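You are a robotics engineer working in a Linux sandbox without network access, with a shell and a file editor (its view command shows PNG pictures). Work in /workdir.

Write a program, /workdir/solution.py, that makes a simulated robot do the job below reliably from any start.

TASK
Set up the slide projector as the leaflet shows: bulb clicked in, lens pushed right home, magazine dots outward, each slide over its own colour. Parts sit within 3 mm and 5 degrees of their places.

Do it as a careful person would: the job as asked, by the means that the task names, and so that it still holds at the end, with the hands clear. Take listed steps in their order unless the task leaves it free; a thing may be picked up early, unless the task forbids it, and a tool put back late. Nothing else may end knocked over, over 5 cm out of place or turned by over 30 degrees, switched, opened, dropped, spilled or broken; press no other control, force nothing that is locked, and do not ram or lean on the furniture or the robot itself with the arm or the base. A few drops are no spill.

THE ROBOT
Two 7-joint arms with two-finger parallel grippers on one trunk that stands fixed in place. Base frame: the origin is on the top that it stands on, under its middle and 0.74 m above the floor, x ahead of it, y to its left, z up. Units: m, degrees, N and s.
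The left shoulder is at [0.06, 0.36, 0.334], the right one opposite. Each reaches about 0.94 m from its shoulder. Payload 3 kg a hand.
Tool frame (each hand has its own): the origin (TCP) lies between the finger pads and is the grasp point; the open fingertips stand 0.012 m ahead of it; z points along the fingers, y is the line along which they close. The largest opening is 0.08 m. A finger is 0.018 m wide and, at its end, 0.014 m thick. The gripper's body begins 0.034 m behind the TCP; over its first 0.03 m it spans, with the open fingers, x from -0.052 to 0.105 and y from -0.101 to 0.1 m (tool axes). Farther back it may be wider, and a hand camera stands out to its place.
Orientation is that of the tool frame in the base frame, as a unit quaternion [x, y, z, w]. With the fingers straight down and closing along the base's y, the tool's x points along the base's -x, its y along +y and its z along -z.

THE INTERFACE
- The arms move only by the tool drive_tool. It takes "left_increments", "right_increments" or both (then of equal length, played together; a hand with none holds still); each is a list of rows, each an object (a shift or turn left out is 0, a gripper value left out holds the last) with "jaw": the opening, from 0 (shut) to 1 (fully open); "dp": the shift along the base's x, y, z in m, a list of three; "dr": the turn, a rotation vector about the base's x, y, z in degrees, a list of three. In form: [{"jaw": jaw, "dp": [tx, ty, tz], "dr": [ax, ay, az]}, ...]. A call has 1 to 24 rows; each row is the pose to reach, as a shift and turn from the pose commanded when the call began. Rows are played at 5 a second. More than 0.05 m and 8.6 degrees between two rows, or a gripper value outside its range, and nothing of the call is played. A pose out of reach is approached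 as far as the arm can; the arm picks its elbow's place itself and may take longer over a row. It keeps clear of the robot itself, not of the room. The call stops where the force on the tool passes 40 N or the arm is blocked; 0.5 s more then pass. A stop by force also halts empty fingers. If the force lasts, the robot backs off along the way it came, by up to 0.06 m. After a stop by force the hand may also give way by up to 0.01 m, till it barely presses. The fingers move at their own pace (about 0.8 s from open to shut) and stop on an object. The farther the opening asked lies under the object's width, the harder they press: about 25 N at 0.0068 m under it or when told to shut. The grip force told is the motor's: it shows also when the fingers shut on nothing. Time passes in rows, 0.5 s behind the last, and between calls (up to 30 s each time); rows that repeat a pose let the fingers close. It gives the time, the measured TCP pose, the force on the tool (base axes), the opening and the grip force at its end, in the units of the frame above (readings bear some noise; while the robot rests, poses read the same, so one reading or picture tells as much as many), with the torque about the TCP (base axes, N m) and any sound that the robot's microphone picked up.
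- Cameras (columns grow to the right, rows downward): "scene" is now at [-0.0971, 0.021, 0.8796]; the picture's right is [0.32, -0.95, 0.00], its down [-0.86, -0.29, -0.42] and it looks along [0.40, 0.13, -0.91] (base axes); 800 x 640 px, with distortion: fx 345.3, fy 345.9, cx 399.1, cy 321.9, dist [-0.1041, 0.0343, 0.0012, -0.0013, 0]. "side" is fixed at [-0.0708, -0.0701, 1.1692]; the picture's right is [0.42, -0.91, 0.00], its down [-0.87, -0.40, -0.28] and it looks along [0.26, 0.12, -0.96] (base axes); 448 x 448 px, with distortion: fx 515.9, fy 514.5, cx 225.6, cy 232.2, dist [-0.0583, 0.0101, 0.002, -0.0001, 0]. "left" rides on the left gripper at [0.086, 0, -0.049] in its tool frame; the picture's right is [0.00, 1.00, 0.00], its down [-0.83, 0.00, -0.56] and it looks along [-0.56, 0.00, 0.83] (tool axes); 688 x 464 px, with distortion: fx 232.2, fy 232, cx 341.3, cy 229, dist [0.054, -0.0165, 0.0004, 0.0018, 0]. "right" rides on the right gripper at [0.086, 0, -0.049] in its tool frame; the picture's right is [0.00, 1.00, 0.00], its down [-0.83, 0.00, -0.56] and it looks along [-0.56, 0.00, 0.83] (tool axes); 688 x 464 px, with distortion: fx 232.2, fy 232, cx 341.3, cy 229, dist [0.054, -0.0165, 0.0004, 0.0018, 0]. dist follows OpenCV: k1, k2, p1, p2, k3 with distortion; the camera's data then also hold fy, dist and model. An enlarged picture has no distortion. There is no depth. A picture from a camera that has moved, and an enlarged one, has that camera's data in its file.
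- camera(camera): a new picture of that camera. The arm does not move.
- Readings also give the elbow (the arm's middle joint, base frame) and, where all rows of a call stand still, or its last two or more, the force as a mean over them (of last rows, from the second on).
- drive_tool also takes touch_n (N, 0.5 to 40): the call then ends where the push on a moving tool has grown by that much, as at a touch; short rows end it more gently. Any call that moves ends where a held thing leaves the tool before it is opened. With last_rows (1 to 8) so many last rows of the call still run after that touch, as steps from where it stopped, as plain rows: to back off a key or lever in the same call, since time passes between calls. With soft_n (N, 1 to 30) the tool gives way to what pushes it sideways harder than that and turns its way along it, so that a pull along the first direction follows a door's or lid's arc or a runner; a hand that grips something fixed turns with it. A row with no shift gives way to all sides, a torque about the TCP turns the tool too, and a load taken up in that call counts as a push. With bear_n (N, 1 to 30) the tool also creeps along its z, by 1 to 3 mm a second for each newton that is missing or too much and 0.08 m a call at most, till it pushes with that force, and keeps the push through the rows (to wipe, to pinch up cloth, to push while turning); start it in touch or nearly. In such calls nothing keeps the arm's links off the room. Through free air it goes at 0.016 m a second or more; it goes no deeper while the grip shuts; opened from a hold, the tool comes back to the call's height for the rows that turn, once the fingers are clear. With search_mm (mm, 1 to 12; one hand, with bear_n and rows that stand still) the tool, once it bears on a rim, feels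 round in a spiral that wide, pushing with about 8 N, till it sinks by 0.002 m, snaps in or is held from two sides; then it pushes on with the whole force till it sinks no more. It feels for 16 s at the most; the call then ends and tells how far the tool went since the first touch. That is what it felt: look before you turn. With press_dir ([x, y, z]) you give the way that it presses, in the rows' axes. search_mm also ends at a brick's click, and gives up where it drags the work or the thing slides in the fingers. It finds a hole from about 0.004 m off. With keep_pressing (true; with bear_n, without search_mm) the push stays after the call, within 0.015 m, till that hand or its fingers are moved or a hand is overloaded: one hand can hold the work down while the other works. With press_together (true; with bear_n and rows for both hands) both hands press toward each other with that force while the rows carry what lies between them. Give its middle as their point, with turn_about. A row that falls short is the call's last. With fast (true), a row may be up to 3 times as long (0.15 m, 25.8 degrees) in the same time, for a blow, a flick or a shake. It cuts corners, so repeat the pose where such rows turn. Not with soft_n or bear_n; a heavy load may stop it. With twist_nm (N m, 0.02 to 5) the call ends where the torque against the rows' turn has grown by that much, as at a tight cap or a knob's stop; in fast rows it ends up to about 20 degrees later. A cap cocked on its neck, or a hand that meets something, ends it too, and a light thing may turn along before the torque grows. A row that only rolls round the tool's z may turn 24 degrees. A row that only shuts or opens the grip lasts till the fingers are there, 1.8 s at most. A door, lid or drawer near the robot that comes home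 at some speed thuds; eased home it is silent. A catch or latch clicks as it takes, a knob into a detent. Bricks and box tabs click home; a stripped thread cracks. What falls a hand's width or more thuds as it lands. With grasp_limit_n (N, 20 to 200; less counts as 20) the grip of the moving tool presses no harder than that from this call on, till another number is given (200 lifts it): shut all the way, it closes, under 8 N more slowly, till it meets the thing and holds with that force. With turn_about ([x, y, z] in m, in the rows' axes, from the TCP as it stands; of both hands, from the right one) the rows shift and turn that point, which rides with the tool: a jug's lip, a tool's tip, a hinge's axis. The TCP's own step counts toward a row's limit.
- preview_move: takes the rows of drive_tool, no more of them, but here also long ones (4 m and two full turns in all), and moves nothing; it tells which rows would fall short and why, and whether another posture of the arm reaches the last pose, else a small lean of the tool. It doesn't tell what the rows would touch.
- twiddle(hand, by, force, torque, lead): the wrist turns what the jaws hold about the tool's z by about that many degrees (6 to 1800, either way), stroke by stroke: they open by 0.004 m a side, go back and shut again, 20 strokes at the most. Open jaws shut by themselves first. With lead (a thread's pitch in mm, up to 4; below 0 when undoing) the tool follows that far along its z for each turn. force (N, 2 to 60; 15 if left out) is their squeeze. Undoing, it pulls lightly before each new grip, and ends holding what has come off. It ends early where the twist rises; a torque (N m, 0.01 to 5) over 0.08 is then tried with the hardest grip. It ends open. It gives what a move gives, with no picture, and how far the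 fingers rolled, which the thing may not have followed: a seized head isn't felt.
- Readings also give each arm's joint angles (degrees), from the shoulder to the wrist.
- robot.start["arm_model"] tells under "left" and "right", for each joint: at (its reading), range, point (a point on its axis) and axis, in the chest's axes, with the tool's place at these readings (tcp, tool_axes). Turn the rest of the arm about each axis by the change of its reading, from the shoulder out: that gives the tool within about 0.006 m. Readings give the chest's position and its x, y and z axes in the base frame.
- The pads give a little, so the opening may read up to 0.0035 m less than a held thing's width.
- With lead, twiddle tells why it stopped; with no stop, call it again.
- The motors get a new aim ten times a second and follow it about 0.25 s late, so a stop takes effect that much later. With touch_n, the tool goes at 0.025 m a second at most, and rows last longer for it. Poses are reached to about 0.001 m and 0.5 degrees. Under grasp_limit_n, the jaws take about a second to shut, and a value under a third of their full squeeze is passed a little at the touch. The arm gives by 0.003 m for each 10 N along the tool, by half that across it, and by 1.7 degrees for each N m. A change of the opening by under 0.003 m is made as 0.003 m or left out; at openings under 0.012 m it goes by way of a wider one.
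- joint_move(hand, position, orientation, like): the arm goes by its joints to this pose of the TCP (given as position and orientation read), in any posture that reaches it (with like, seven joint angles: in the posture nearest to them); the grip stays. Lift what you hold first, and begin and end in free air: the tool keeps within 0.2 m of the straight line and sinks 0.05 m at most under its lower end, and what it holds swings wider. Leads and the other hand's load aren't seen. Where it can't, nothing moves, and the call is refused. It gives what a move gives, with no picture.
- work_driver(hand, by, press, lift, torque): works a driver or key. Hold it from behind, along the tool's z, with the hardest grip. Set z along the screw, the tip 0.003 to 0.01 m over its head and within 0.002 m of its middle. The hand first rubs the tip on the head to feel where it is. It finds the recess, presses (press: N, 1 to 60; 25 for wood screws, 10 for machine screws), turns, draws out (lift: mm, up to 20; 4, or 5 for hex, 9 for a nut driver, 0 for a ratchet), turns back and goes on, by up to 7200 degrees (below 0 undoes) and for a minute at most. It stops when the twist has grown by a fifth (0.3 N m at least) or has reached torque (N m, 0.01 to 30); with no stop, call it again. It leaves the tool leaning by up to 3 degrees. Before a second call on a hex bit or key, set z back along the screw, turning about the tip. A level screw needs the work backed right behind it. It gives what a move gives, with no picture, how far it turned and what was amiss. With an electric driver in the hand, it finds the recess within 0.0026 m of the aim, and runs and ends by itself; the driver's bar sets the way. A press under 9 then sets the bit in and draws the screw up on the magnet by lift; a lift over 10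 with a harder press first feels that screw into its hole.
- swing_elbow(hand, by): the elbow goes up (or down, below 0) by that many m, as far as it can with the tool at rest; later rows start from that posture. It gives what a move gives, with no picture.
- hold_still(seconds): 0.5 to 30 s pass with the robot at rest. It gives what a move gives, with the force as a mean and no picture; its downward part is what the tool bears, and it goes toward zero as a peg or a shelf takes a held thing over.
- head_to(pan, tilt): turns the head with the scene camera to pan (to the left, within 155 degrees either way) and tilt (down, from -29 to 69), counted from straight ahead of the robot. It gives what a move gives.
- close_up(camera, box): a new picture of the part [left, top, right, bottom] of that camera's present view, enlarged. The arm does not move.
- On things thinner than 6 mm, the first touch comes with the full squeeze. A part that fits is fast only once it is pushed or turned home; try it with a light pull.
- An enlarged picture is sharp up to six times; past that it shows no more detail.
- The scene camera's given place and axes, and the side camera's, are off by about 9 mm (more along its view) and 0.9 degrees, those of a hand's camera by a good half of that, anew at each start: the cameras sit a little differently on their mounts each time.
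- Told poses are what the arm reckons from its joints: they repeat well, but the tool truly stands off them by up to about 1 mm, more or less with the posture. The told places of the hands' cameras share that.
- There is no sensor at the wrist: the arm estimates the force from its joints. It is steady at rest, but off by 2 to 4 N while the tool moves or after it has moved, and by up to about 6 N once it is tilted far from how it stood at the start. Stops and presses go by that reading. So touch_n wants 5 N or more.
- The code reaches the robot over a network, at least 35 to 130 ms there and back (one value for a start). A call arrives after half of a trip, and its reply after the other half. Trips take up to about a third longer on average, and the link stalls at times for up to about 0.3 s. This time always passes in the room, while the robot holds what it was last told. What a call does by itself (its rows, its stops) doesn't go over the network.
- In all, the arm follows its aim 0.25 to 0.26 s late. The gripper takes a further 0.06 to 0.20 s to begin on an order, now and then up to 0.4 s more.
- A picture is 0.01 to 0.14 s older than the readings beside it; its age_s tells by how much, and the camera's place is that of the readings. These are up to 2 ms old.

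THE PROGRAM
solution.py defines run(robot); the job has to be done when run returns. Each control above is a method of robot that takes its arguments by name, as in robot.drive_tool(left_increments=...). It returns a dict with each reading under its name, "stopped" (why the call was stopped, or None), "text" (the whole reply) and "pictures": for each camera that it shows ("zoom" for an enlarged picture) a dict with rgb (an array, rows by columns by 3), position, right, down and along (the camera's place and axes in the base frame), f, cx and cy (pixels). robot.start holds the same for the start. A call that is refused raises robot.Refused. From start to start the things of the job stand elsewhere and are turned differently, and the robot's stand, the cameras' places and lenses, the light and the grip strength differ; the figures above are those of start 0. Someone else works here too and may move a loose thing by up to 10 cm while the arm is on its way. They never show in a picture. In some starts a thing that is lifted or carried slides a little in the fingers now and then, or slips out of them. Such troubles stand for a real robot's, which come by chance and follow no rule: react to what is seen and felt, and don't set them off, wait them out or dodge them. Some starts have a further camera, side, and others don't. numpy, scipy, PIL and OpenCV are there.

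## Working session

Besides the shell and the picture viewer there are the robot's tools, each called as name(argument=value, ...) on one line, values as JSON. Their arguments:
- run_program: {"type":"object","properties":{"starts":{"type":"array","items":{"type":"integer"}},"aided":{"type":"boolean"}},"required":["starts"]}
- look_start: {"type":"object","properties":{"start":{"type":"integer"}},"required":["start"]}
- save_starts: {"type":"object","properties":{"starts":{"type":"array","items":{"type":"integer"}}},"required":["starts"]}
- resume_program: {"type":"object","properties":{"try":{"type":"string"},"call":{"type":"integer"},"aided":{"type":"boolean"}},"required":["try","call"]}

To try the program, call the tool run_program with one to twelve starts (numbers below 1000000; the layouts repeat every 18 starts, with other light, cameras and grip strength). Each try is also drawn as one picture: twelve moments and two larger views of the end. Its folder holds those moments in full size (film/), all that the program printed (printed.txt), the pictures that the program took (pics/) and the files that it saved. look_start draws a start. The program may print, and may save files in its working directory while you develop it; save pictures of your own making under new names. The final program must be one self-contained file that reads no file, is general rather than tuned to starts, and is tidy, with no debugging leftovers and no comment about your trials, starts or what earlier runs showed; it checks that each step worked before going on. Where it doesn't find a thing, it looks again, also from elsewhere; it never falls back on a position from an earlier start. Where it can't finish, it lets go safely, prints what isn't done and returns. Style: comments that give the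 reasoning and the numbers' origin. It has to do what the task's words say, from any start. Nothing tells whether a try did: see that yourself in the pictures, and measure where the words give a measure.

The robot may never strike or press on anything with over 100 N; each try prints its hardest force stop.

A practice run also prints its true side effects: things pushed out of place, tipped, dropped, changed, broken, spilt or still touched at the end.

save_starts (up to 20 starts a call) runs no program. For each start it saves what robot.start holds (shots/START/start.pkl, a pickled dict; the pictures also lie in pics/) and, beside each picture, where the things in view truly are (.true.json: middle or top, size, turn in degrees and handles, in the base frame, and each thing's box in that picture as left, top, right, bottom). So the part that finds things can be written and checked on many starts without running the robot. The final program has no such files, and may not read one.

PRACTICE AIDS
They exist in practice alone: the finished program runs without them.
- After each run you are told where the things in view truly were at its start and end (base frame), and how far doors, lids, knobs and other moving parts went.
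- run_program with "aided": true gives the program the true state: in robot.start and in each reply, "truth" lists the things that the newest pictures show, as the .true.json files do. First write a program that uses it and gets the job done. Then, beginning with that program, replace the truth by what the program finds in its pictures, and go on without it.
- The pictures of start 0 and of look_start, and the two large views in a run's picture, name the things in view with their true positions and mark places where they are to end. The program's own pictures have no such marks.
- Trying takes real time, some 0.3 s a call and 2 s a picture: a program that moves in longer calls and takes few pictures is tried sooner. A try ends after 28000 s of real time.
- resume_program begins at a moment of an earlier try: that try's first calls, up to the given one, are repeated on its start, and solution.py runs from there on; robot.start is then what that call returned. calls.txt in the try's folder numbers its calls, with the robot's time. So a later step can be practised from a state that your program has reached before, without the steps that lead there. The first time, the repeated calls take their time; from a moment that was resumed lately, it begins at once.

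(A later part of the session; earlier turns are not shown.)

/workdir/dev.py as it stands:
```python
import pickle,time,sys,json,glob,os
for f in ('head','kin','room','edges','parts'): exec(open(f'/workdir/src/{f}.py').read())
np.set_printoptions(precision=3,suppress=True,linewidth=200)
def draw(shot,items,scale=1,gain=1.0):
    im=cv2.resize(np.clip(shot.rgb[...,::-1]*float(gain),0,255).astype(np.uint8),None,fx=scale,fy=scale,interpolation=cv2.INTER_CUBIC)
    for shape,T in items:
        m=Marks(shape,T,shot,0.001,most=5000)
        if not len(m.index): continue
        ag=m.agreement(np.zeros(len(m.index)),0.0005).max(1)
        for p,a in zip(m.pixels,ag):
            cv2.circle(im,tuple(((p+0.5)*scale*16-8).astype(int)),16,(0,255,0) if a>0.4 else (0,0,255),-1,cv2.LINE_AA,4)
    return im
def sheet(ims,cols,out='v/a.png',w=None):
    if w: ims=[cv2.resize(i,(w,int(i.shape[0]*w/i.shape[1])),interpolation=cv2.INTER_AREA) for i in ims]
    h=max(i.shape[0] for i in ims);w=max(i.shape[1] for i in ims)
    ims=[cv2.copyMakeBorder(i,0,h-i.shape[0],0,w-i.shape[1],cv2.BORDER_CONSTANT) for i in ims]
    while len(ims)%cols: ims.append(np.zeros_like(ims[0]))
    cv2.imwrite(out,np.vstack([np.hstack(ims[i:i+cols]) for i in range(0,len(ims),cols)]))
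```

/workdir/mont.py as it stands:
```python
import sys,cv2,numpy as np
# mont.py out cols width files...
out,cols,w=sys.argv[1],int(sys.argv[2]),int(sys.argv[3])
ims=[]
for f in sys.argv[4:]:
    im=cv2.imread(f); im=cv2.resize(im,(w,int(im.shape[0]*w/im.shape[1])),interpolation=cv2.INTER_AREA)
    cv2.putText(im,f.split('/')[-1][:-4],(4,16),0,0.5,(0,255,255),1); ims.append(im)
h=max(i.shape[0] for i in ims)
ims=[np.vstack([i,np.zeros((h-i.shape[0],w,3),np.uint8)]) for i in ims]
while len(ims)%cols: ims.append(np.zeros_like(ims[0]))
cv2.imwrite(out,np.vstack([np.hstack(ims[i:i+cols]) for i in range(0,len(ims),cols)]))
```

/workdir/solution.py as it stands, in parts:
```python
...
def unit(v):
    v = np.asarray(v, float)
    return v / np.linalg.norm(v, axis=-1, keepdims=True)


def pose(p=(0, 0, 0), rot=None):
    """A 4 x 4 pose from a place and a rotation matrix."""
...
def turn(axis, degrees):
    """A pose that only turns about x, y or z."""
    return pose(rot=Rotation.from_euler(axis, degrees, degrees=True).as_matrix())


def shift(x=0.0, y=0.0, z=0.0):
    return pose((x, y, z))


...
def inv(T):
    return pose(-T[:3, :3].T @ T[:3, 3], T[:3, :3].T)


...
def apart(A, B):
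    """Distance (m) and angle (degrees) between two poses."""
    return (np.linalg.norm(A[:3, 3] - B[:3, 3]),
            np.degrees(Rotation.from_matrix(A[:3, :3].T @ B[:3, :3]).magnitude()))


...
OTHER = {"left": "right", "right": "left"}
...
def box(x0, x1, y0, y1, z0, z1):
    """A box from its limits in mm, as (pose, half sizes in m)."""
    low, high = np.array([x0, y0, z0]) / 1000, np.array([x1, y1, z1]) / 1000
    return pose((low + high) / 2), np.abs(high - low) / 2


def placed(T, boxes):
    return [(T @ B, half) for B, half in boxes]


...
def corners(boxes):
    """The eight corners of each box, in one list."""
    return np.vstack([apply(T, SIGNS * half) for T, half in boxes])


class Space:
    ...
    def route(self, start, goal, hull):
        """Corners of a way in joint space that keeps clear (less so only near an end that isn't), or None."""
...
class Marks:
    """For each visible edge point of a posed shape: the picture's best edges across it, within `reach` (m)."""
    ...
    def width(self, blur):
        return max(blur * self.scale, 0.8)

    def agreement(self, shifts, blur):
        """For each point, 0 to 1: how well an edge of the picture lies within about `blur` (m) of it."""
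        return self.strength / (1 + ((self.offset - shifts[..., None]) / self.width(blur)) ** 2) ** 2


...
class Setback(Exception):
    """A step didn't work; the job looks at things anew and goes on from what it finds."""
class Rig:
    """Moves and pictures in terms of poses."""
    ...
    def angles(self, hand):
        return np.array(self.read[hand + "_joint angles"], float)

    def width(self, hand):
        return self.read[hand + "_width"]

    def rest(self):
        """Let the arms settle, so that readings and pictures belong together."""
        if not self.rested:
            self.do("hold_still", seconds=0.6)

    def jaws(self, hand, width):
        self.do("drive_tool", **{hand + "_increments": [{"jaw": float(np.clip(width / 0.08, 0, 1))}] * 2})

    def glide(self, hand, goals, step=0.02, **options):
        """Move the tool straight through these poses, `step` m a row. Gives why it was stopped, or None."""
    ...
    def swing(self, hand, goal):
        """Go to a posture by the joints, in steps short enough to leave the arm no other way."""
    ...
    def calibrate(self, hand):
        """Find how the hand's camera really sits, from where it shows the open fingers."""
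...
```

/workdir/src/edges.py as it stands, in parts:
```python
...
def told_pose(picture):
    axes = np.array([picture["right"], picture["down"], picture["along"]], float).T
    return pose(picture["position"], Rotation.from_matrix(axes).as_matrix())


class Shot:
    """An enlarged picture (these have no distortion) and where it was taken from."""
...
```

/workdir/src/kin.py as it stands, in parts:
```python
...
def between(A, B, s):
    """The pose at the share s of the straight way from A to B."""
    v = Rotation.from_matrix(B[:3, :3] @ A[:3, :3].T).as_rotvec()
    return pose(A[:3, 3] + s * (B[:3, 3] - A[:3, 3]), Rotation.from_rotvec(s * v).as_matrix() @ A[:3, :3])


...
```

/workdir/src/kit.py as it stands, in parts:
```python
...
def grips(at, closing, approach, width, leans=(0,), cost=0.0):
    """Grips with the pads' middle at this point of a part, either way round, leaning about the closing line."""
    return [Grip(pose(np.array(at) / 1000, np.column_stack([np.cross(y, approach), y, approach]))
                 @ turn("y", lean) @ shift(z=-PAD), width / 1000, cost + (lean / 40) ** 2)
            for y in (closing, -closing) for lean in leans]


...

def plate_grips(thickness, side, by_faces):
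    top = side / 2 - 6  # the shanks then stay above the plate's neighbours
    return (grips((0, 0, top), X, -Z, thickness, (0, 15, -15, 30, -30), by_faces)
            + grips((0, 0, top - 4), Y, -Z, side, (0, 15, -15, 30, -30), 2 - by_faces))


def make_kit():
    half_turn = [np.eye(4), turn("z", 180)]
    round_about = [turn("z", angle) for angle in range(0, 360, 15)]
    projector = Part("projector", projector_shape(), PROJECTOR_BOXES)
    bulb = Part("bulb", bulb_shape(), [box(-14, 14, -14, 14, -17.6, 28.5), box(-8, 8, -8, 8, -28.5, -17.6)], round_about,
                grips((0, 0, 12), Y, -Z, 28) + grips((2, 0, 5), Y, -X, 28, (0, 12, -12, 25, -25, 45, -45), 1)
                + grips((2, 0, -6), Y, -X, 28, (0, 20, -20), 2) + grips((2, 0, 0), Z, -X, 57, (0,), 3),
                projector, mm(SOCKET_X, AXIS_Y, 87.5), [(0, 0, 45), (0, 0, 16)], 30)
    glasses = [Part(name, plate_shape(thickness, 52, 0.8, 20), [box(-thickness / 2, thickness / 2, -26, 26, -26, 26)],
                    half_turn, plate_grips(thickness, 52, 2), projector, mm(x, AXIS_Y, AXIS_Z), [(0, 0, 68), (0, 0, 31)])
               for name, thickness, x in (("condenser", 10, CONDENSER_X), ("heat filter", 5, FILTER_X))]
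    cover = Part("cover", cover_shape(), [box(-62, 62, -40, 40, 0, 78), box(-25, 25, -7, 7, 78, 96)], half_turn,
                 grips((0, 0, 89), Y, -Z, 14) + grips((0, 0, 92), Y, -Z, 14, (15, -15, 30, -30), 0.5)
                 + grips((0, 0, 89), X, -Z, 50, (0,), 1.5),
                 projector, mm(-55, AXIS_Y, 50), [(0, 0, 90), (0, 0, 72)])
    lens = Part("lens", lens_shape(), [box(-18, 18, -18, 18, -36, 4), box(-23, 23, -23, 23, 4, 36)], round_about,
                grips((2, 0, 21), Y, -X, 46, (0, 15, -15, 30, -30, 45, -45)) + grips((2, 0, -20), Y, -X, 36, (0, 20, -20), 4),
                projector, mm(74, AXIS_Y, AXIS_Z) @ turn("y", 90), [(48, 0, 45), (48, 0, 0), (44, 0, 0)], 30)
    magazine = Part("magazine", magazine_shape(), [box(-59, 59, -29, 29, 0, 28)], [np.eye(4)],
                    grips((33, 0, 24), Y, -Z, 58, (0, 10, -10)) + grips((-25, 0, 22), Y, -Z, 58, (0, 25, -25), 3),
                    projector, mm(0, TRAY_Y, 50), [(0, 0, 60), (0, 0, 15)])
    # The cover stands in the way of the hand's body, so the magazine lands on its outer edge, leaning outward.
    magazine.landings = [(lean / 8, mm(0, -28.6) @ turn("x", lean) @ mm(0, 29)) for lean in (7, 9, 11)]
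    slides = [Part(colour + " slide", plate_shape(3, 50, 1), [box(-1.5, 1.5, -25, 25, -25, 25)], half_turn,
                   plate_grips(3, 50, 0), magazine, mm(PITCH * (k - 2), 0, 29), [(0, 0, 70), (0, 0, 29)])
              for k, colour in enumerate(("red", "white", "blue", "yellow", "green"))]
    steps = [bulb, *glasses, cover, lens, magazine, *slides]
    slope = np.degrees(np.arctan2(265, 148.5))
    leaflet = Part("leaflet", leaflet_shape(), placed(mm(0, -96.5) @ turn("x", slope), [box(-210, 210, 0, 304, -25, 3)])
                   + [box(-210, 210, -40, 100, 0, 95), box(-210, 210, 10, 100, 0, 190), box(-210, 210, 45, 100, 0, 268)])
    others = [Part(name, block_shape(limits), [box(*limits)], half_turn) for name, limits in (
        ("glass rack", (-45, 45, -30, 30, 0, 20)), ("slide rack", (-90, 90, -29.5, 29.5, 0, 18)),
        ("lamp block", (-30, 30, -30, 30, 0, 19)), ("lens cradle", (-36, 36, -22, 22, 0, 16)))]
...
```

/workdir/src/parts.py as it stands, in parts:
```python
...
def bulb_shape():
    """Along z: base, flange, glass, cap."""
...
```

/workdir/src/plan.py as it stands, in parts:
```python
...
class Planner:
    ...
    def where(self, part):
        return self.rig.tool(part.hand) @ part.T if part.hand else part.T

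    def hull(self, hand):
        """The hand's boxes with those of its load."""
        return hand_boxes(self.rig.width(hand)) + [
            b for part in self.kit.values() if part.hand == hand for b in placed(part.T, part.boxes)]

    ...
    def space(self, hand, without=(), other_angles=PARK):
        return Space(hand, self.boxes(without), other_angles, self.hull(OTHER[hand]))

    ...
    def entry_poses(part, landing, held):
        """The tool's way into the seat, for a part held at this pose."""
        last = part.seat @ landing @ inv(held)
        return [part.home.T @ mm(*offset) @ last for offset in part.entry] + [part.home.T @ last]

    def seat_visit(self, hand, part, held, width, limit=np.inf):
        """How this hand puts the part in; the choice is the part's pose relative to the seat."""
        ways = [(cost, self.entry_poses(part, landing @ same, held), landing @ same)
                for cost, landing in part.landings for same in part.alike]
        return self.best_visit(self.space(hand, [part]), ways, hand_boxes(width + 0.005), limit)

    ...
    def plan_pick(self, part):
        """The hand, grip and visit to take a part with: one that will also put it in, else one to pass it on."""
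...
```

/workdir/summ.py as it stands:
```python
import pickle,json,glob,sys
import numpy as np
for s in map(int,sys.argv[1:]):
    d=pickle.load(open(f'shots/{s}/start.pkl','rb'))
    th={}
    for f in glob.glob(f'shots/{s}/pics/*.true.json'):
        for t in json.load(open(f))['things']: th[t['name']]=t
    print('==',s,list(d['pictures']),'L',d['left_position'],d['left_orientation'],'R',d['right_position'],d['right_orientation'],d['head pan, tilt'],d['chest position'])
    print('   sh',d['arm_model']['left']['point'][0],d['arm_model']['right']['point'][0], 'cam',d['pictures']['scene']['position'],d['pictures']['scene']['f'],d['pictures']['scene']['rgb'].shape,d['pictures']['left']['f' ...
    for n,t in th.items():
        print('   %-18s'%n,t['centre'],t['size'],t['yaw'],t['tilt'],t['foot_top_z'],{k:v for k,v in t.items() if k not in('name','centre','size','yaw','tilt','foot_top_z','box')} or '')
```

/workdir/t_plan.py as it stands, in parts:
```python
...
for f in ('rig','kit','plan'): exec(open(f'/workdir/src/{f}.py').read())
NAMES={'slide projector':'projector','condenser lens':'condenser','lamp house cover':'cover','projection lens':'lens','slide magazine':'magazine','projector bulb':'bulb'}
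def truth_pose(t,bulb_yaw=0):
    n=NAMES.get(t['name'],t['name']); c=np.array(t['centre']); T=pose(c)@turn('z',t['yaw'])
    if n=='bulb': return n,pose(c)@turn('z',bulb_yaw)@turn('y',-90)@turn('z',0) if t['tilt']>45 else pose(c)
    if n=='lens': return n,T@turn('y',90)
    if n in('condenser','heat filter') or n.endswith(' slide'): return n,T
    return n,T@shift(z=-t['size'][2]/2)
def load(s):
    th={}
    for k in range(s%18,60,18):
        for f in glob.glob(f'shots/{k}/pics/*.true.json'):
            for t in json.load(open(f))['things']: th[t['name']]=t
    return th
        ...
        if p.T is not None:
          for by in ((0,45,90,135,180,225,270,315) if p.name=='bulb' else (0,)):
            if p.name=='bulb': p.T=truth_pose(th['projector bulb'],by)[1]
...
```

View /workdir/v/a.png

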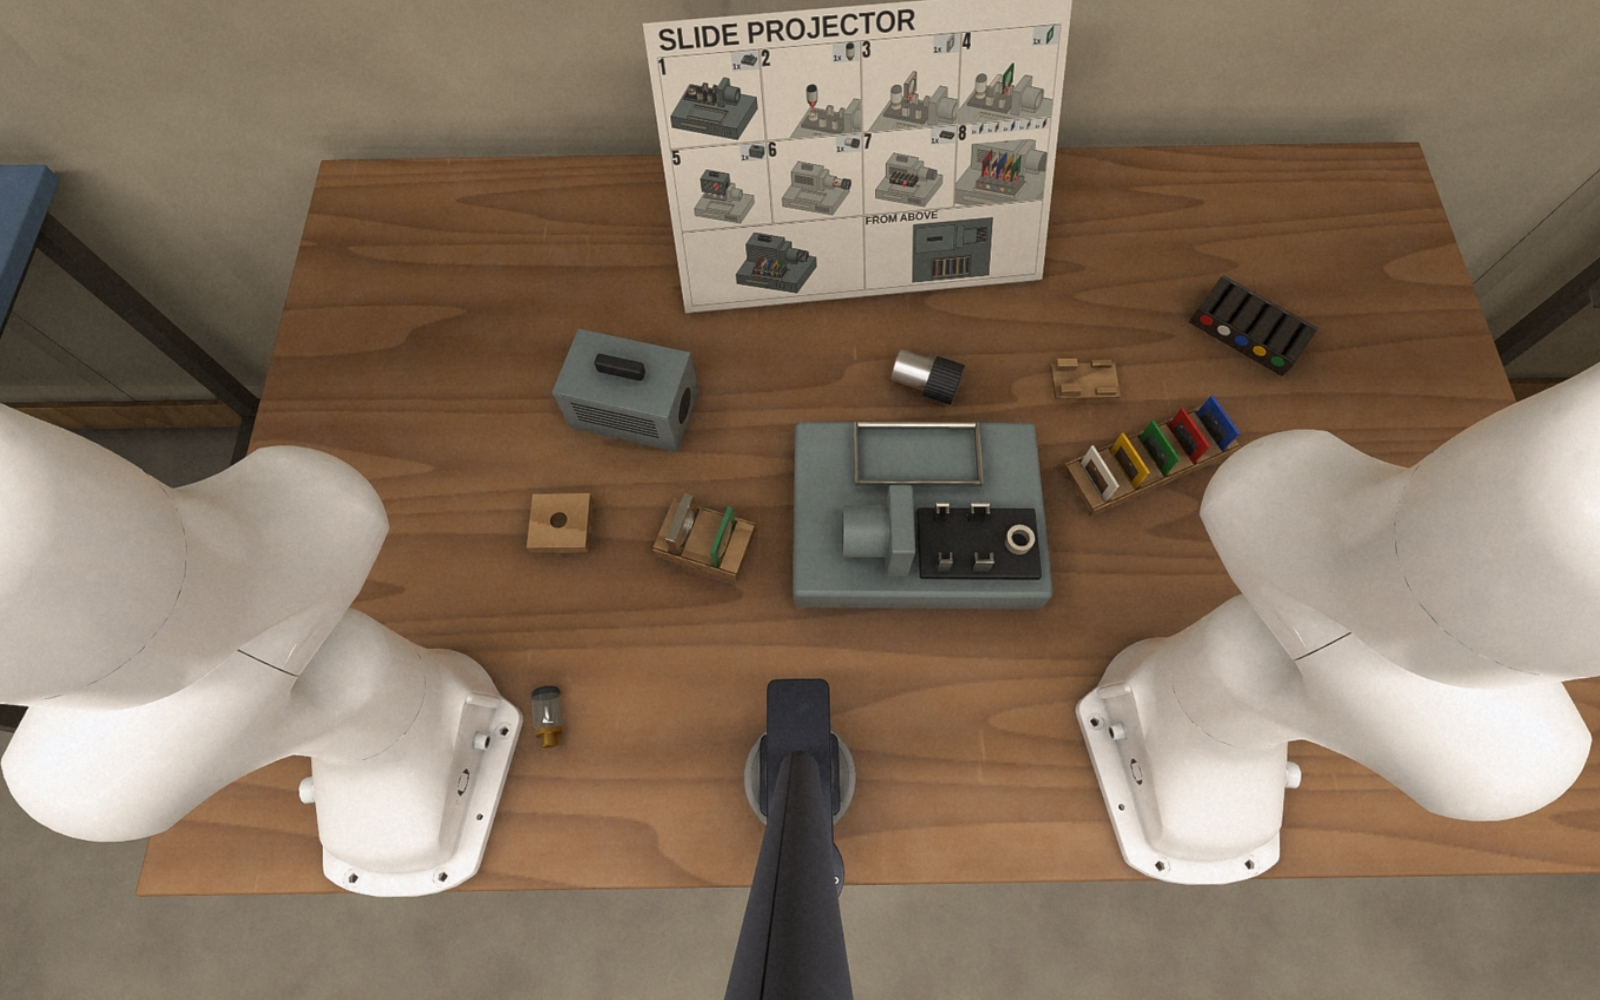

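```bash
cd /workdir && cat > src/job.py <<'E'


# ---------------------------------------------------------------- doing the job
def moved_solids(T, solids):
    return [np.column_stack([n, planes[:, 3] - n @ T[:3, 3]]) for planes in solids for n in [planes[:, :3] @ T[:3, :3].T]]


def bent(T, same):
    return T @ same


class Job(Planner):
    def travel(self, hand, goal):
        rig = self.rig
        way = self.space(hand, (), rig.angles(OTHER[hand])).route(rig.angles(hand), goal, self.hull(hand))
        if way is None:
            raise Setback(f"the {hand} arm finds no way")
        for corner in way:
            rig.swing(hand, corner)

    def park(self, hand):
        if np.abs(self.rig.angles(hand) - PARK).max() > 15:
            self.travel(hand, PARK)

    def go(self, hand, visit):
        self.park(OTHER[hand])
        self.travel(hand, visit.angles)

    def screens(self, part):
        """What may hide this part."""
        here = self.where(part)[:3, 3]
        return [solid for other in self.kit.values() if other is not part and other.T is not None
                for T in [self.where(other)] if np.linalg.norm(T[:3, 3] - here) < 0.3
                for solid in moved_solids(T, other.shape.solids)]

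    def look(self, hand, part, spread, reach, around=None, axes=None):
        """Fit a part to a new picture by this hand's camera: its pose, and the share of its edges found."""
        T = self.where(part)
        shot = self.rig.shot(hand, corners(placed(T, part.boxes)) if around is None else around)
        T = self.where(part)
        return fit(part.shape, T, [shot], spread, reach, self.screens(part), axes)

    def pick(self, part):
        rig = self.rig
        for _ in range(4):
            hand, grip, visit, cost = self.plan_pick(part)
            same, opening = visit.choice
            print("  pick", part.name, hand, "grip", [g is grip for g in part.grips].index(True), "cost %.1f" % cost, opening)
            self.park(OTHER[hand])
            rig.jaws(hand, 0.08)
            self.go(hand, visit)
            before = part.T
            T, found, _ = self.look(hand, part, [0.006, 0.006, 0.001, 0.3, 0.3, 4], 0.012)
            if found < 0.4:
                raise Setback(f"the {part.name} isn't where it was")
            part.T = T
            if apart(T, before)[0] < 0.008:
                break
        rig.jaws(hand, opening)
        tool = part.T @ same @ grip.T
        stopped = rig.glide(hand, [tool @ shift(z=-0.045)])
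        stopped = stopped or rig.glide(hand, [tool], 0.005, touch_n=8)
        print("   at", apart(rig.tool(hand), tool), stopped)
        if stopped:
            rig.glide(hand, [tool @ shift(z=-HOVER)])
            raise Setback(f"the hand met something at the {part.name}")
        rig.jaws(hand, 0)
        print("   width", rig.width(hand), rig.read[hand + "_grip_force"])
        if not grip.width - 0.004 < rig.width(hand) < grip.width + 0.002:
            rig.jaws(hand, opening)
            rig.glide(hand, [tool @ shift(z=-HOVER)])
            raise Setback(f"the fingers missed the {part.name}")
        part.T, part.hand, part.width = inv(same @ grip.T), hand, grip.width
        stopped = rig.glide(hand, [shift(z=0.06) @ rig.tool(hand)], 0.01)
        print("   lifted", stopped, rig.width(hand))
        self.check_hold(part)

    def check_hold(self, part):
        hand = part.hand
        self.rig.rest()
        tool = self.rig.tool(hand)
        T, found, _ = self.look(hand, part, [0.002, 0.0003, 0.002, 1, 3, 1], 0.005, axes=tool)
        part.T = inv(tool) @ T

    def put_in(self, part):
        rig, hand = self.rig, part.hand
        visit = self.seat_visit(hand, part, part.T, part.width)
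        print("  seat", part.name, "cost %.1f" % visit.cost)
        if not visit.poses:
            raise Setback(f"no way to put the {part.name} in")
        self.go(hand, visit)
        home = part.home
        for stage in (0, -2):
            rig.glide(hand, self.entry_poses(part, visit.choice, part.T)[:len(part.entry) if stage else 1], 0.01)
            self.check_hold(part)
            around = corners(placed(home.T @ part.seat, [box(-60, 60, -60, 60, -40, 20)]))
            home.T = self.look(hand, home, [0.0015, 0.0015, 0.0007, 0.1, 0.1, 0.3], 0.004, around)[0]
        poses = self.entry_poses(part, visit.choice, part.T)
        rig.glide(hand, [poses[-2]], 0.005)
        print("   near", apart(rig.tool(hand), poses[-2]))
        way = unit(poses[-1][:3, 3] - poses[-2][:3, 3])
        stopped = rig.glide(hand, [shift(*way * 0.004) @ poses[-1]], 0.003, touch_n=8)
        short = (poses[-1][:3, 3] - rig.tool(hand)[:3, 3]) @ way
        print("   short %.1f" % (short * 1000), stopped, rig.read[hand + "_force"], rig.read["text"][-300:])
        if part.push > 8:
            for _ in range(2):
                stopped = rig.glide(hand, [shift(*way * 0.014) @ rig.tool(hand)], 0.001, touch_n=22)
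                short = (poses[-1][:3, 3] - rig.tool(hand)[:3, 3]) @ way
                print("   short %.1f" % (short * 1000), stopped, rig.read[hand + "_force"], rig.read["text"])
        tool = rig.tool(hand)
        rig.jaws(hand, part.width + 0.005)
        part.T, part.hand = home.T @ part.seat @ min(part.alike, key=lambda s: apart(s, visit.choice)[1]), None
        rig.glide(hand, [tool @ shift(z=-0.03)], 0.005)
        rig.glide(hand, [tool @ shift(z=-HOVER)])
        rig.jaws(hand, 0.08)
        T, found, _ = self.look(hand, part, [0.002, 0.002, 0.002, 2, 2, 2], 0.006)
        print("   seated off", apart(T, part.T))
        part.done = True
E
cat > devtail.py <<'E'


# ================================================================ development harness
import pickle, time, sys
np.set_printoptions(precision=3, suppress=True, linewidth=200)
NAMES = {'slide projector': 'projector', 'condenser lens': 'condenser', 'lamp house cover': 'cover', 'projection lens': 'lens', 'slide magazine': 'magazine', 'projector bulb': 'bulb'}
COUNT = [0]
_fit = fit
def overlay(shot, shape, T, screens):
    im = np.ascontiguousarray(shot.rgb[..., ::-1])
    m = Marks(shape, T, shot, 0.001, screens, most=5000)
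    if len(m.index):
        for p, a in zip(m.pixels, m.agreement(np.zeros(len(m.index)), 0.0005).max(1)):
            cv2.circle(im, tuple((p * 16).astype(int)), 16, (0, 255, 0) if a > 0.4 else (0, 0, 255), -1, cv2.LINE_AA, 4)
    return im
def truth_pose(t, bulb_yaw=0):
    n = NAMES.get(t['name'], t['name']); c = np.array(t['centre']); T = pose(c) @ turn('z', t['yaw'])
    if n == 'bulb': return n, pose(c) @ turn('z', bulb_yaw) @ turn('y', 90) if t['tilt'] > 45 else pose(c)
    if n == 'lens': return n, T @ turn('y', 90)
    if n in ('condenser', 'heat filter') or n.endswith(' slide'): return n, T
    return n, T @ shift(z=-t['size'][2] / 2)
class DevJob(Job):
    def look(self, hand, part, spread, reach, around=None, axes=None):
        global fit
        def logged(shape, T0, shots, spread, reach, screens=(), axes=None, **k):
            T, found, share = _fit(shape, T0, shots, spread, reach, screens, axes, **k)
            COUNT[0] += 1
            name = 'f%03d_%s' % (COUNT[0], part.name.replace(' ', '_'))
            cv2.imwrite(name + '.jpg', overlay(shots[0], shape, T, screens))
            s = shots[0]
            pickle.dump(dict(jpg=cv2.imencode('.png', s.rgb)[1], f=s.f, centre=s.centre, pose=s.pose, own=s.screens, T0=T0, T=T, spread=spread, reach=reach, screens=screens, axes=axes, part=part.name), open(name + '.pkl', 'wb'))
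            A = pose(T0[:3, 3]) if axes is None else axes
            D = inv(A) @ T @ inv(T0) @ A
            tr = [np.array(t['centre']) for t in self.rig.read.get('truth', []) if NAMES.get(t['name'], t['name']) == part.name]
            print('   ', name, 'found %.2f share %.2f' % (found, share), 'moved', (D[:3, 3] * 1000).round(1), Rotation.from_matrix(D[:3, :3]).as_rotvec(degrees=True).round(1), 'vs truth', ((T[:3, 3] - tr[0]) * 1000).round(1) if tr else '')
            return T, found, share
        fit = logged
        try: return Job.look(self, hand, part, spread, reach, around, axes)
        finally: fit = _fit
E
cat > x5.py <<'E'
LAYOUT = %LAYOUT%
def run(robot):
    rig = Rig(robot); job = DevJob(rig)
    proj = [t for t in robot.start['truth'] if t['name'] == 'slide projector']
    th = min(LAYOUT.values(), key=lambda l: np.abs(np.array(l['slide projector']['centre']) - proj[0]['centre']).sum())
    for t in th.values():
        n, T = truth_pose(t, th['projector bulb'].get('azimuth', 0)); job.kit[n].T = T
    t0 = time.time()
    for h in OTHER: print('calibrated', h, rig.calibrate(h))
    for part in job.steps:
        print('==', part.name, 'time', rig.read['time'], 'real %.0f' % (time.time() - t0))
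        try:
            job.pick(part); job.put_in(part)
        except Setback as s:
            print('SETBACK', s)
            if part.hand: break
E
cat > build.py <<'E'
import sys,json,glob
mods='head kin room edges parts rig kit plan job'.split()
src=''.join(open(f'src/{m}.py').read() for m in mods)
AZ=json.load(open('az.json'))
def load(s):
    th={}
    for k in range(s%18,60,18):
        for f in glob.glob(f'shots/{k}/pics/*.true.json'):
            for t in json.load(open(f))['things']: th[t['name']]={k:t[k] for k in ('name','centre','size','yaw','tilt')}
    if 'projector bulb' in th: th['projector bulb']['azimuth']=AZ.get(str(s),0)
    return th
for tail in sys.argv[1:]:
    src+=open(tail).read().replace('%LAYOUT%',repr({s:load(s) for s in range(18)}))
open('solution.py','w').write(src)
E
echo '{"13": 5}' > az.json
python3 summ.py 1 5; python3 mont.py v/a.png 2 688 s1/29_rackg.png s1/30_foot.png s2/27_bulbp.png s2/34_park.png
```

```text
== 1 ['scene', 'right', 'left', 'side'] L [0.5353, 0.1621, 0.3215] [-0.001, 1.0, 0.0, 0.0] R [0.535, -0.34, 0.3197] [0.0, 1.0, 0.0, 0.0] [-8.2, 65.7] [0.0001, 0.0001, 0.334]
   sh [0.06, 0.36, 0.0] [0.06, -0.36, 0.0] cam [-0.0956 -0.0094  0.8786] 352.0 (640, 800, 3) 232.2 (464, 688, 3)
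   slide projector    [0.288, 0.007, 0.059] [0.25, 0.19, 0.118] -74.0 0 [0.0, 0.118] 
   condenser lens     [0.256, 0.244, 0.03] [0.01, 0.052, 0.052] -93.0 0 [0.004, 0.056] 
   heat filter        [0.254, 0.2, 0.03] [0.005, 0.052, 0.052] -93.0 0 [0.004, 0.056] 
   lamp house cover   [0.367, 0.328, 0.048] [0.124, 0.08, 0.096] -89.0 0 [0.0, 0.096] 
   projection lens    [0.357, -0.192, 0.023] [0.072, 0.046, 0.046] 94.0 0 [0.0, 0.046] 
   slide magazine     [0.385, -0.448, 0.014] [0.118, 0.058, 0.028] 116.0 0 [0.0, 0.028] 
   red slide          [0.262, -0.343, 0.029] [0.003, 0.05, 0.05] -71.0 0 [0.004, 0.054] 
   white slide        [0.226, -0.242, 0.029] [0.003, 0.05, 0.05] -71.0 0 [0.004, 0.054] 
   blue slide         [0.274, -0.377, 0.029] [0.003, 0.05, 0.05] -71.0 0 [0.004, 0.054] 
   yellow slide       [0.238, -0.276, 0.029] [0.003, 0.05, 0.05] -71.0 0 [0.004, 0.054] 
   green slide        [0.25, -0.31, 0.029] [0.003, 0.05, 0.05] -71.0 0 [0.004, 0.054] 
   projector bulb     [0.176, 0.28, 0.014] [0.028, 0.028, 0.057] 34.0 90 [0.0, 0.028] 
   leaflet            [0.588, -0.028, 0.133] [0.42, 0.193, 0.265] -88.0 0 [0.0, 0.265] 
   lens cradle        [0.425, -0.225, 0.008] [0.072, 0.044, 0.016] -90.0 0 [0.0, 0.016] 
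   slide rack         [0.25, -0.31, 0.009] [0.18, 0.059, 0.018] -71.0 0 [0.0, 0.018] 
   glass rack         [0.255, 0.222, 0.01] [0.09, 0.06, 0.02] -93.0 0 [0.0, 0.02] 
== 5 ['scene', 'right', 'left', 'side'] L [0.6497, 0.1557, 0.2934] [-0.001, 1.0, 0.0, 0.0] R [0.5356, -0.3879, 0.3554] [0.0, 1.0, 0.0, -0.001] [-3.6, 60.5] [-0.0, -0.0001, 0.3339]
   sh [0.06, 0.36, 0.0] [0.06, -0.36, 0.0] cam [-0.0878 -0.0046  0.8848] 391.3 (640, 800, 3) 232.2 (464, 688, 3)
   slide projector    [0.253, -0.03, 0.059] [0.25, 0.19, 0.118] 4.0 0 [0.0, 0.118] 
   condenser lens     [0.205, 0.253, 0.03] [0.01, 0.052, 0.052] -115.0 0 [0.004, 0.056] 
   heat filter        [0.186, 0.213, 0.03] [0.005, 0.052, 0.052] -115.0 0 [0.004, 0.056] 
   lamp house cover   [0.393, 0.203, 0.048] [0.124, 0.08, 0.096] -77.0 0 [0.0, 0.096] 
   projection lens    [0.518, -0.281, 0.023] [0.072, 0.046, 0.046] 64.0 0 [0.0, 0.046] 
   slide magazine     [0.409, -0.422, 0.014] [0.118, 0.058, 0.028] -63.0 0 [0.0, 0.028] 
   red slide          [0.268, -0.293, 0.029] [0.003, 0.05, 0.05] -93.0 0 [0.004, 0.054] 
   white slide        [0.272, -0.186, 0.029] [0.003, 0.05, 0.05] -93.0 0 [0.004, 0.054] 
   blue slide         [0.266, -0.329, 0.029] [0.003, 0.05, 0.05] -93.0 0 [0.004, 0.054] 
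   yellow slide       [0.271, -0.222, 0.029] [0.003, 0.05, 0.05] -93.0 0 [0.004, 0.054] 
   green slide        [0.269, -0.257, 0.029] [0.003, 0.05, 0.05] -93.0 0 [0.004, 0.054] 
   projector bulb     [0.39, 0.379, 0.014] [0.028, 0.028, 0.057] 172.0 90 [0.0, 0.028] 
   leaflet            [0.627, 0.027, 0.133] [0.42, 0.193, 0.265] -95.0 0 [0.0, 0.265] 
   lens cradle        [0.425, -0.225, 0.008] [0.072, 0.044, 0.016] -90.0 0 [0.0, 0.016] 
```

View /workdir/v/a.png

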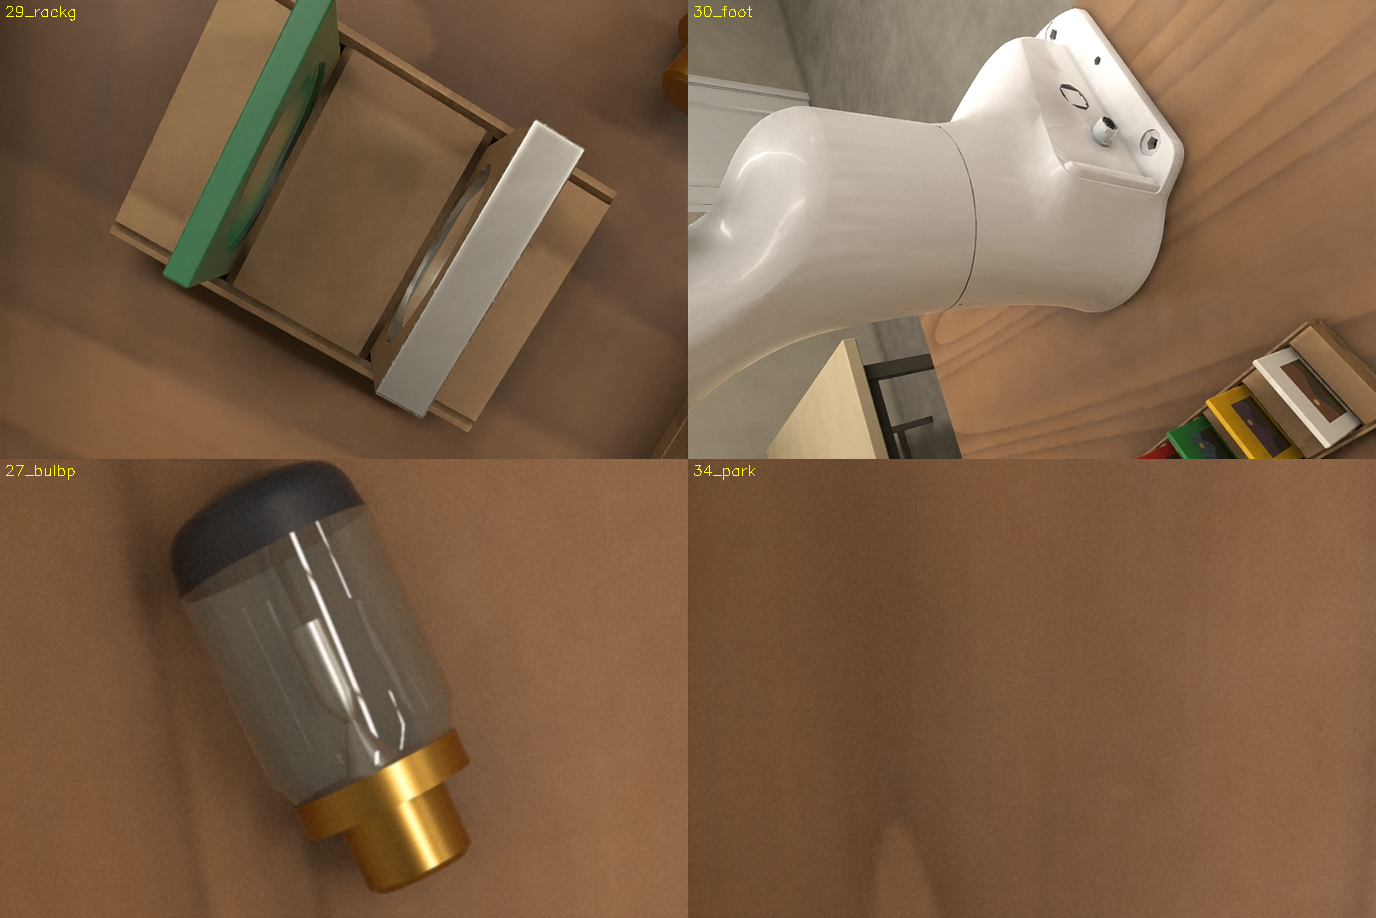

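```bash
cd /workdir && cat > a.py <<'E'
from dev import *
d=pickle.load(open('runs/008_start5/survey2.pkl','rb'))
print(type(d), (d.keys() if isinstance(d,dict) else d[27].keys() if isinstance(d[27],dict) else [type(x) for x in d[27]]))
E
python3 a.py; cat dump.py; python3 summ.py 23 41 2>&1 | tail -3; ls shots
```

```text
<class 'list'> dict_keys(['tag', 'hand', 'pic', 'tool', 'angles', 'width'])
import pickle,sys,cv2,os
L=pickle.load(open(sys.argv[1],'rb')); d=sys.argv[2]; os.makedirs(d,exist_ok=True)
for i,l in enumerate(L):
    cv2.imwrite(f'{d}/{i:02d}_{l["tag"]}.png',l['pic']['rgb'][...,::-1])
print(os.listdir(d).__len__(), [f'{i}{l["tag"]}' for i,l in enumerate(L)])
    d=pickle.load(open(f'shots/{s}/start.pkl','rb'))
                  ~~~~^^^^^^^^^^^^^^^^^^^^^^^^^^^^^
FileNotFoundError: [Errno 2] No such file or directory: 'shots/23/start.pkl'
0
1
10
11
12
13
14
15
16
17
18
19
2
20
21
22
26
3
33
36
38
4
44
5
51
6
7
8
9
```

```bash
cd /workdir && export OMP_NUM_THREADS=1; cat > a.py <<'E'
from dev import *
d=pickle.load(open('runs/008_start5/survey2.pkl','rb'))
s=Shot(d[27]['pic'],told_pose(d[27]['pic'])); sh=bulb_shape()
t=time.time()
r=[fit(sh,pose([.39,.379,.014])@turn('z',a)@turn('y',90),[s],[.006,.006,.001,.5,.5,10],.01) for a in range(0,360,30)]
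print(time.time()-t)
for T,f,_ in r: print(np.degrees(np.arctan2(T[1,2],T[0,2])).round(1),T[:3,3],round(f,2))
E
python3 a.py
```

```text
1.3503565788269043
6.5 [0.398 0.377 0.014] 0.15
20.7 [0.397 0.382 0.014] 0.18
66.3 [0.389 0.379 0.014] 0.15
102.8 [0.392 0.372 0.014] 0.2
109.0 [0.395 0.374 0.014] 0.35
135.9 [0.386 0.384 0.014] 0.15
-178.1 [0.38  0.379 0.014] 0.18
-149.2 [0.383 0.372 0.014] 0.2
-125.5 [0.388 0.371 0.014] 0.17
-72.3 [0.393 0.379 0.013] 0.67
-72.2 [0.393 0.379 0.013] 0.67
-17.0 [0.394 0.376 0.014] 0.14
```

```bash
cd /workdir && export OMP_NUM_THREADS=1; echo '{"13": 5, "5": -72}' > az.json; python3 - <<'E'
import re
s=open('src/kit.py').read()
s=s.replace('''def plate_grips(thickness, side, by_faces):
    top = side / 2 - 6  # the shanks then stay above the plate's neighbours
    return (grips((0, 0, top), X, -Z, thickness, (0, 15, -15, 30, -30), by_faces)
            + grips((0, 0, top - 4), Y, -Z, side, (0, 15, -15, 30, -30), 2 - by_faces))''','''def plate_grips(thickness, side, by_faces, by_edges):
    top = side / 2 - 6  # the shanks then stay above the plate's neighbours
    return (grips((0, 0, top), X, -Z, thickness, (0, 15, -15, 30, -30), by_faces)
            + grips((0, 0, top - 4), Y, -Z, side, (0, 15, -15, 30, -30), by_edges))''')
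s=s.replace('plate_grips(thickness, 52, 2)','plate_grips(thickness, 52, 2, 0)').replace('plate_grips(3, 50, 0)','plate_grips(3, 50, 0, 6)')
open('src/kit.py','w').write(s)
s=open('t_plan.py').read()
s=s.replace("turn('y',-90)@turn('z',0)","turn('y',90)").replace("(0,45,90,135,180,225,270,315) if p.name=='bulb'","(json.load(open('az.json')).get(str(s),0),) if p.name=='bulb'")
open('t_plan.py','w').write(s)
E
python3 t_plan.py 5
```

```text
== 5 missing ['glass rack', 'slide rack', 'lamp block'] proj yaw 4.0
  bulb         -72 right grip 12 w28 pick 4.8 seat 3.5 tot 9.7  1.2s [ 76.  55. -19.  77.  53.  41. 101.] [  66.   32.   17.  113.  -16.  103. -181.]
  condenser      0 right grip 10 w52 pick 3.1 seat 2.1 tot 5.2  0.9s [ 64.  31.  14. 109. -11.  41.  18.] [  50.  -10.   21.  157.    7.   32. -119.]
  heat filter    0 right grip 12 w52 pick 1.4 seat 2.4 tot 4.0  0.8s [ 80.  19.  -3. 134. -11.  13.  23.] [  29.   -4.   33.  148.   21.   45. -139.]
  cover          0 right grip  1 w14 pick 1.7 seat 1.5 tot 3.2  1.0s [ 60.  29.  -1. 103.   1.  48. -44.] [  56.  -19.   15.  155.    7.   44. -119.]
  lens           0 right grip  8 w46 pick 1.8 seat 1.8 tot 3.8  1.1s [ 34.  15. -15. 140. -35.  31. -11.] [ 26.  17.  20. 128.   6.  47.  38.]
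  magazine       0 right grip  1 w58 pick 1.1 seat 4.4 tot 5.5  0.6s [-15.   4.  -1. 154.  15.  30.  33.] [ 26.  -8.  23. 161.  29.  33.  19.]
  red slide      0 left  grip  1 w 3 pick 3.0 seat 1.3 tot 4.4  1.0s [ 73.  36.   4. 100. -25.  42. -89.] [ 51.   9.  21. 131.  -8.  55.  -8.]
  white slide    0 left  grip  0 w 3 pick 3.3 seat 4.8 tot 8.1  0.7s [ 33.  29.  37. 119. -27.  40. -96.] [  19.    5.   49.  141.   -7.   35. -192.]
  blue slide     0 left  grip  0 w 3 pick 1.8 seat 3.4 tot 5.3  0.8s [ 53.  47.  27.  84. -24.  55. -97.] [ 43.   5.  22. 140.  -3.  36. -18.]
  yellow slide   0 left  grip  0 w 3 pick 3.7 seat 3.3 tot 7.1  1.2s [ 37.  34.  35. 111. -27.  44. -95.] [ 57.   6.   6. 138.  -1.  36. -22.]
  green slide    0 left  grip  0 w 3 pick 1.7 seat 3.3 tot 5.1  0.9s [ 41.  38.  34. 103. -28.  47. -95.] [ 60.   7.   2. 137.  -0.  36. -24.]
```

```bash
cd /workdir && export OMP_NUM_THREADS=1; python3 - <<'E'
s=open('x5.py').read()
s=s.replace("    t0 = time.time()\n","""    K = job.kit
    K['glass rack'].T = shift(z=-0.03) @ between(K['condenser'].T, K['heat filter'].T, 0.5)
    K['slide rack'].T = shift(z=-0.029) @ K['green slide'].T
    t0 = time.time()
""")
open('x5.py','w').write(s)
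E
python3 build.py devtail.py x5.py && python3 -c "import solution"
```

```text
(no output)
```

run_program(starts=[5], aided=true)

```text
start 5: the program ran to its end; ended at 438 s after 323 calls; force stops 1, the hardest at 52 N; side effects: none; picture: runs/010_start5/film.png
truly, at the start (base frame, m): slide projector middle [0.253, -0.03, 0.059], turned 4.0 degrees; condenser lens middle [0.205, 0.253, 0.03], turned -115.0 degrees; heat filter middle [0.186, 0.213, 0.03], turned -115.0 degrees; lamp house cover middle [0.393, 0.203, 0.048], turned -77.0 degrees; projection lens middle [0.518, -0.281, 0.023], turned 64.0 degrees; slide magazine middle [0.409, -0.422, 0.014], turned -63.0 degrees; red slide middle [0.268, -0.293, 0.029], turned -93.0 degrees; white slide middle [0.272, -0.186, 0.029], turned -93.0 degrees; blue slide middle [0.266, -0.329, 0.029], turned -93.0 degrees; yellow slide middle [0.271, -0.222, 0.029], turned -93.0 degrees; green slide middle [0.269, -0.257, 0.029], turned -93.0 degrees; projector bulb middle [0.39, 0.379, 0.014], turned 172.0 degrees; leaflet middle [0.627, 0.027, 0.133], turned -95.0 degrees; lens cradle middle [0.425, -0.225, 0.008], turned -90.0 degrees
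truly, at the end (base frame, m): slide projector middle [0.232, -0.033, 0.059], turned 5.0 degrees; condenser lens middle [0.205, 0.253, 0.03], turned -115.0 degrees; heat filter middle [0.186, 0.213, 0.03], turned -115.0 degrees; lamp house cover middle [0.174, 0.003, 0.098], turned 5.0 degrees; projection lens middle [0.303, 0.016, 0.083], turned 5.0 degrees; slide magazine middle [0.255, -0.085, 0.069], turned 4.0 degrees; red slide middle [0.208, -0.085, 0.089], turned 4.0 degrees; white slide middle [0.23, -0.091, 0.091], turned -176.0 degrees; blue slide middle [0.253, -0.087, 0.084], turned 4.0 degrees; yellow slide middle [0.26, -0.085, 0.1], turned 4.0 degrees; green slide middle [0.674, -0.054, 0.005], turned -176.0 degrees; projector bulb middle [0.135, 0.001, 0.088], turned 95.0 degrees; leaflet middle [0.627, 0.027, 0.133], turned -95.0 degrees
ne found 0.21 share 0.60 moved [-0.6  0.   0. ] [ 0. -0.  0.] vs truth [ -2.3  -1.5 -16.7]
   near (np.float64(0.0008864893202983033), np.float64(0.44254266991324626))
   short 24.6 stopped in row 6 (left hand): the force on the tool changed by as much as was asked; the commanded pose now lies on the row's line, as far along as the tool got [-0.4, -1.0, 2.7] 140.0]
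chest position: [-0.0, -0.0001, 0.3339]
chest axes: [[1.0, 0.0, 0.0], [0.0, 1.0, 0.0], [0.0, 0.0, 1.0]]
head pan, tilt: [-3.6, 60.5]
stopped in row 6 (left hand): the force on the tool changed by as much as was asked; the commanded pose now lies on the row's line, as far along as the tool got
    f058_yellow_slide found 0.15 share 0.20 moved [-0.5 -0.5 -0. ] [ 0.   0.1 -0.1] vs truth [ 17.8  -0.1 -15.8]
   seated off (np.float64(0.0006965440699077316), np.float64(0.09219388733559894))
== green slide time 378.2 real 217
  pick green slide left grip 0 cost 2.1 0.019
    f059_green_slide found 0.95 share 0.61 moved [ 0.4 -0.9 -0. ] [ 0.1 -0.   0.7] vs truth [ 0.4  0.1 -0. ]
   at (np.float64(0.0010050440187091244), np.float64(0.19775555109426995)) None
   width 0.0022 34.2
   lifted None 0.0022
    f060_green_slide found 0.84 share 0.64 moved [-0.2 -0.1 -0.4] [ 0.2 -0.2  0.4] vs truth [ 0.7 -0.2  1. ]
  seat green slide cost 0.9
    f061_green_slide found 0.89 share 0.64 moved [ 0.5 -0.1  0.3] [ 0.1  0.5 -0.1] vs truth [-0.3  1.8  0.4]
    f062_magazine found 0.10 share 0.33 moved [-0.  -0.2  0.1] [-0. -0.  0.] vs truth [ -2.3  -1.7 -16.6]
    f063_green_slide found 0.86 share 0.71 moved [-0.8  0.1 -0.1] [-0.3 -0.4 -0. ] vs truth [-0.2 -0.1  1. ]
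    f064_magazine found 0.00 share 0.00 moved [-0.  0. -0.] [ 0. -0. -0.] vs truth [ -2.3  -1.7 -16.6]
   near (np.float64(2.2734562725952645), np.float64(2.426303428379365))
   short -394.5 stopped in row 2 (left hand): the force on the tool changed by as much as was asked; the commanded pose now lies on the row's line, as far along as the tool got [-6.5, 1.9, 4.0] , 0.3339]
chest axes: [[1.0, 0.0, 0.0], [0.0, 1.0, 0.0], [0.0, 0.0, 1.0]]
head pan, tilt: [-3.6, 60.5]
stops so far: 1, the hardest at 52 N
stopped in row 2 (left hand): the force on the tool changed by as much as was asked; the commanded pose now lies on the row's line, as far along as the tool got
    f065_green_slide found 0.00 share 0.00 moved [-0.1 -0.2 -0. ] [-0. -0.  0.] vs truth [2143.5  160.8  436.4]
   seated off (np.float64(0.00024902752767163845), np.float64(0.0011670898747024724))
```

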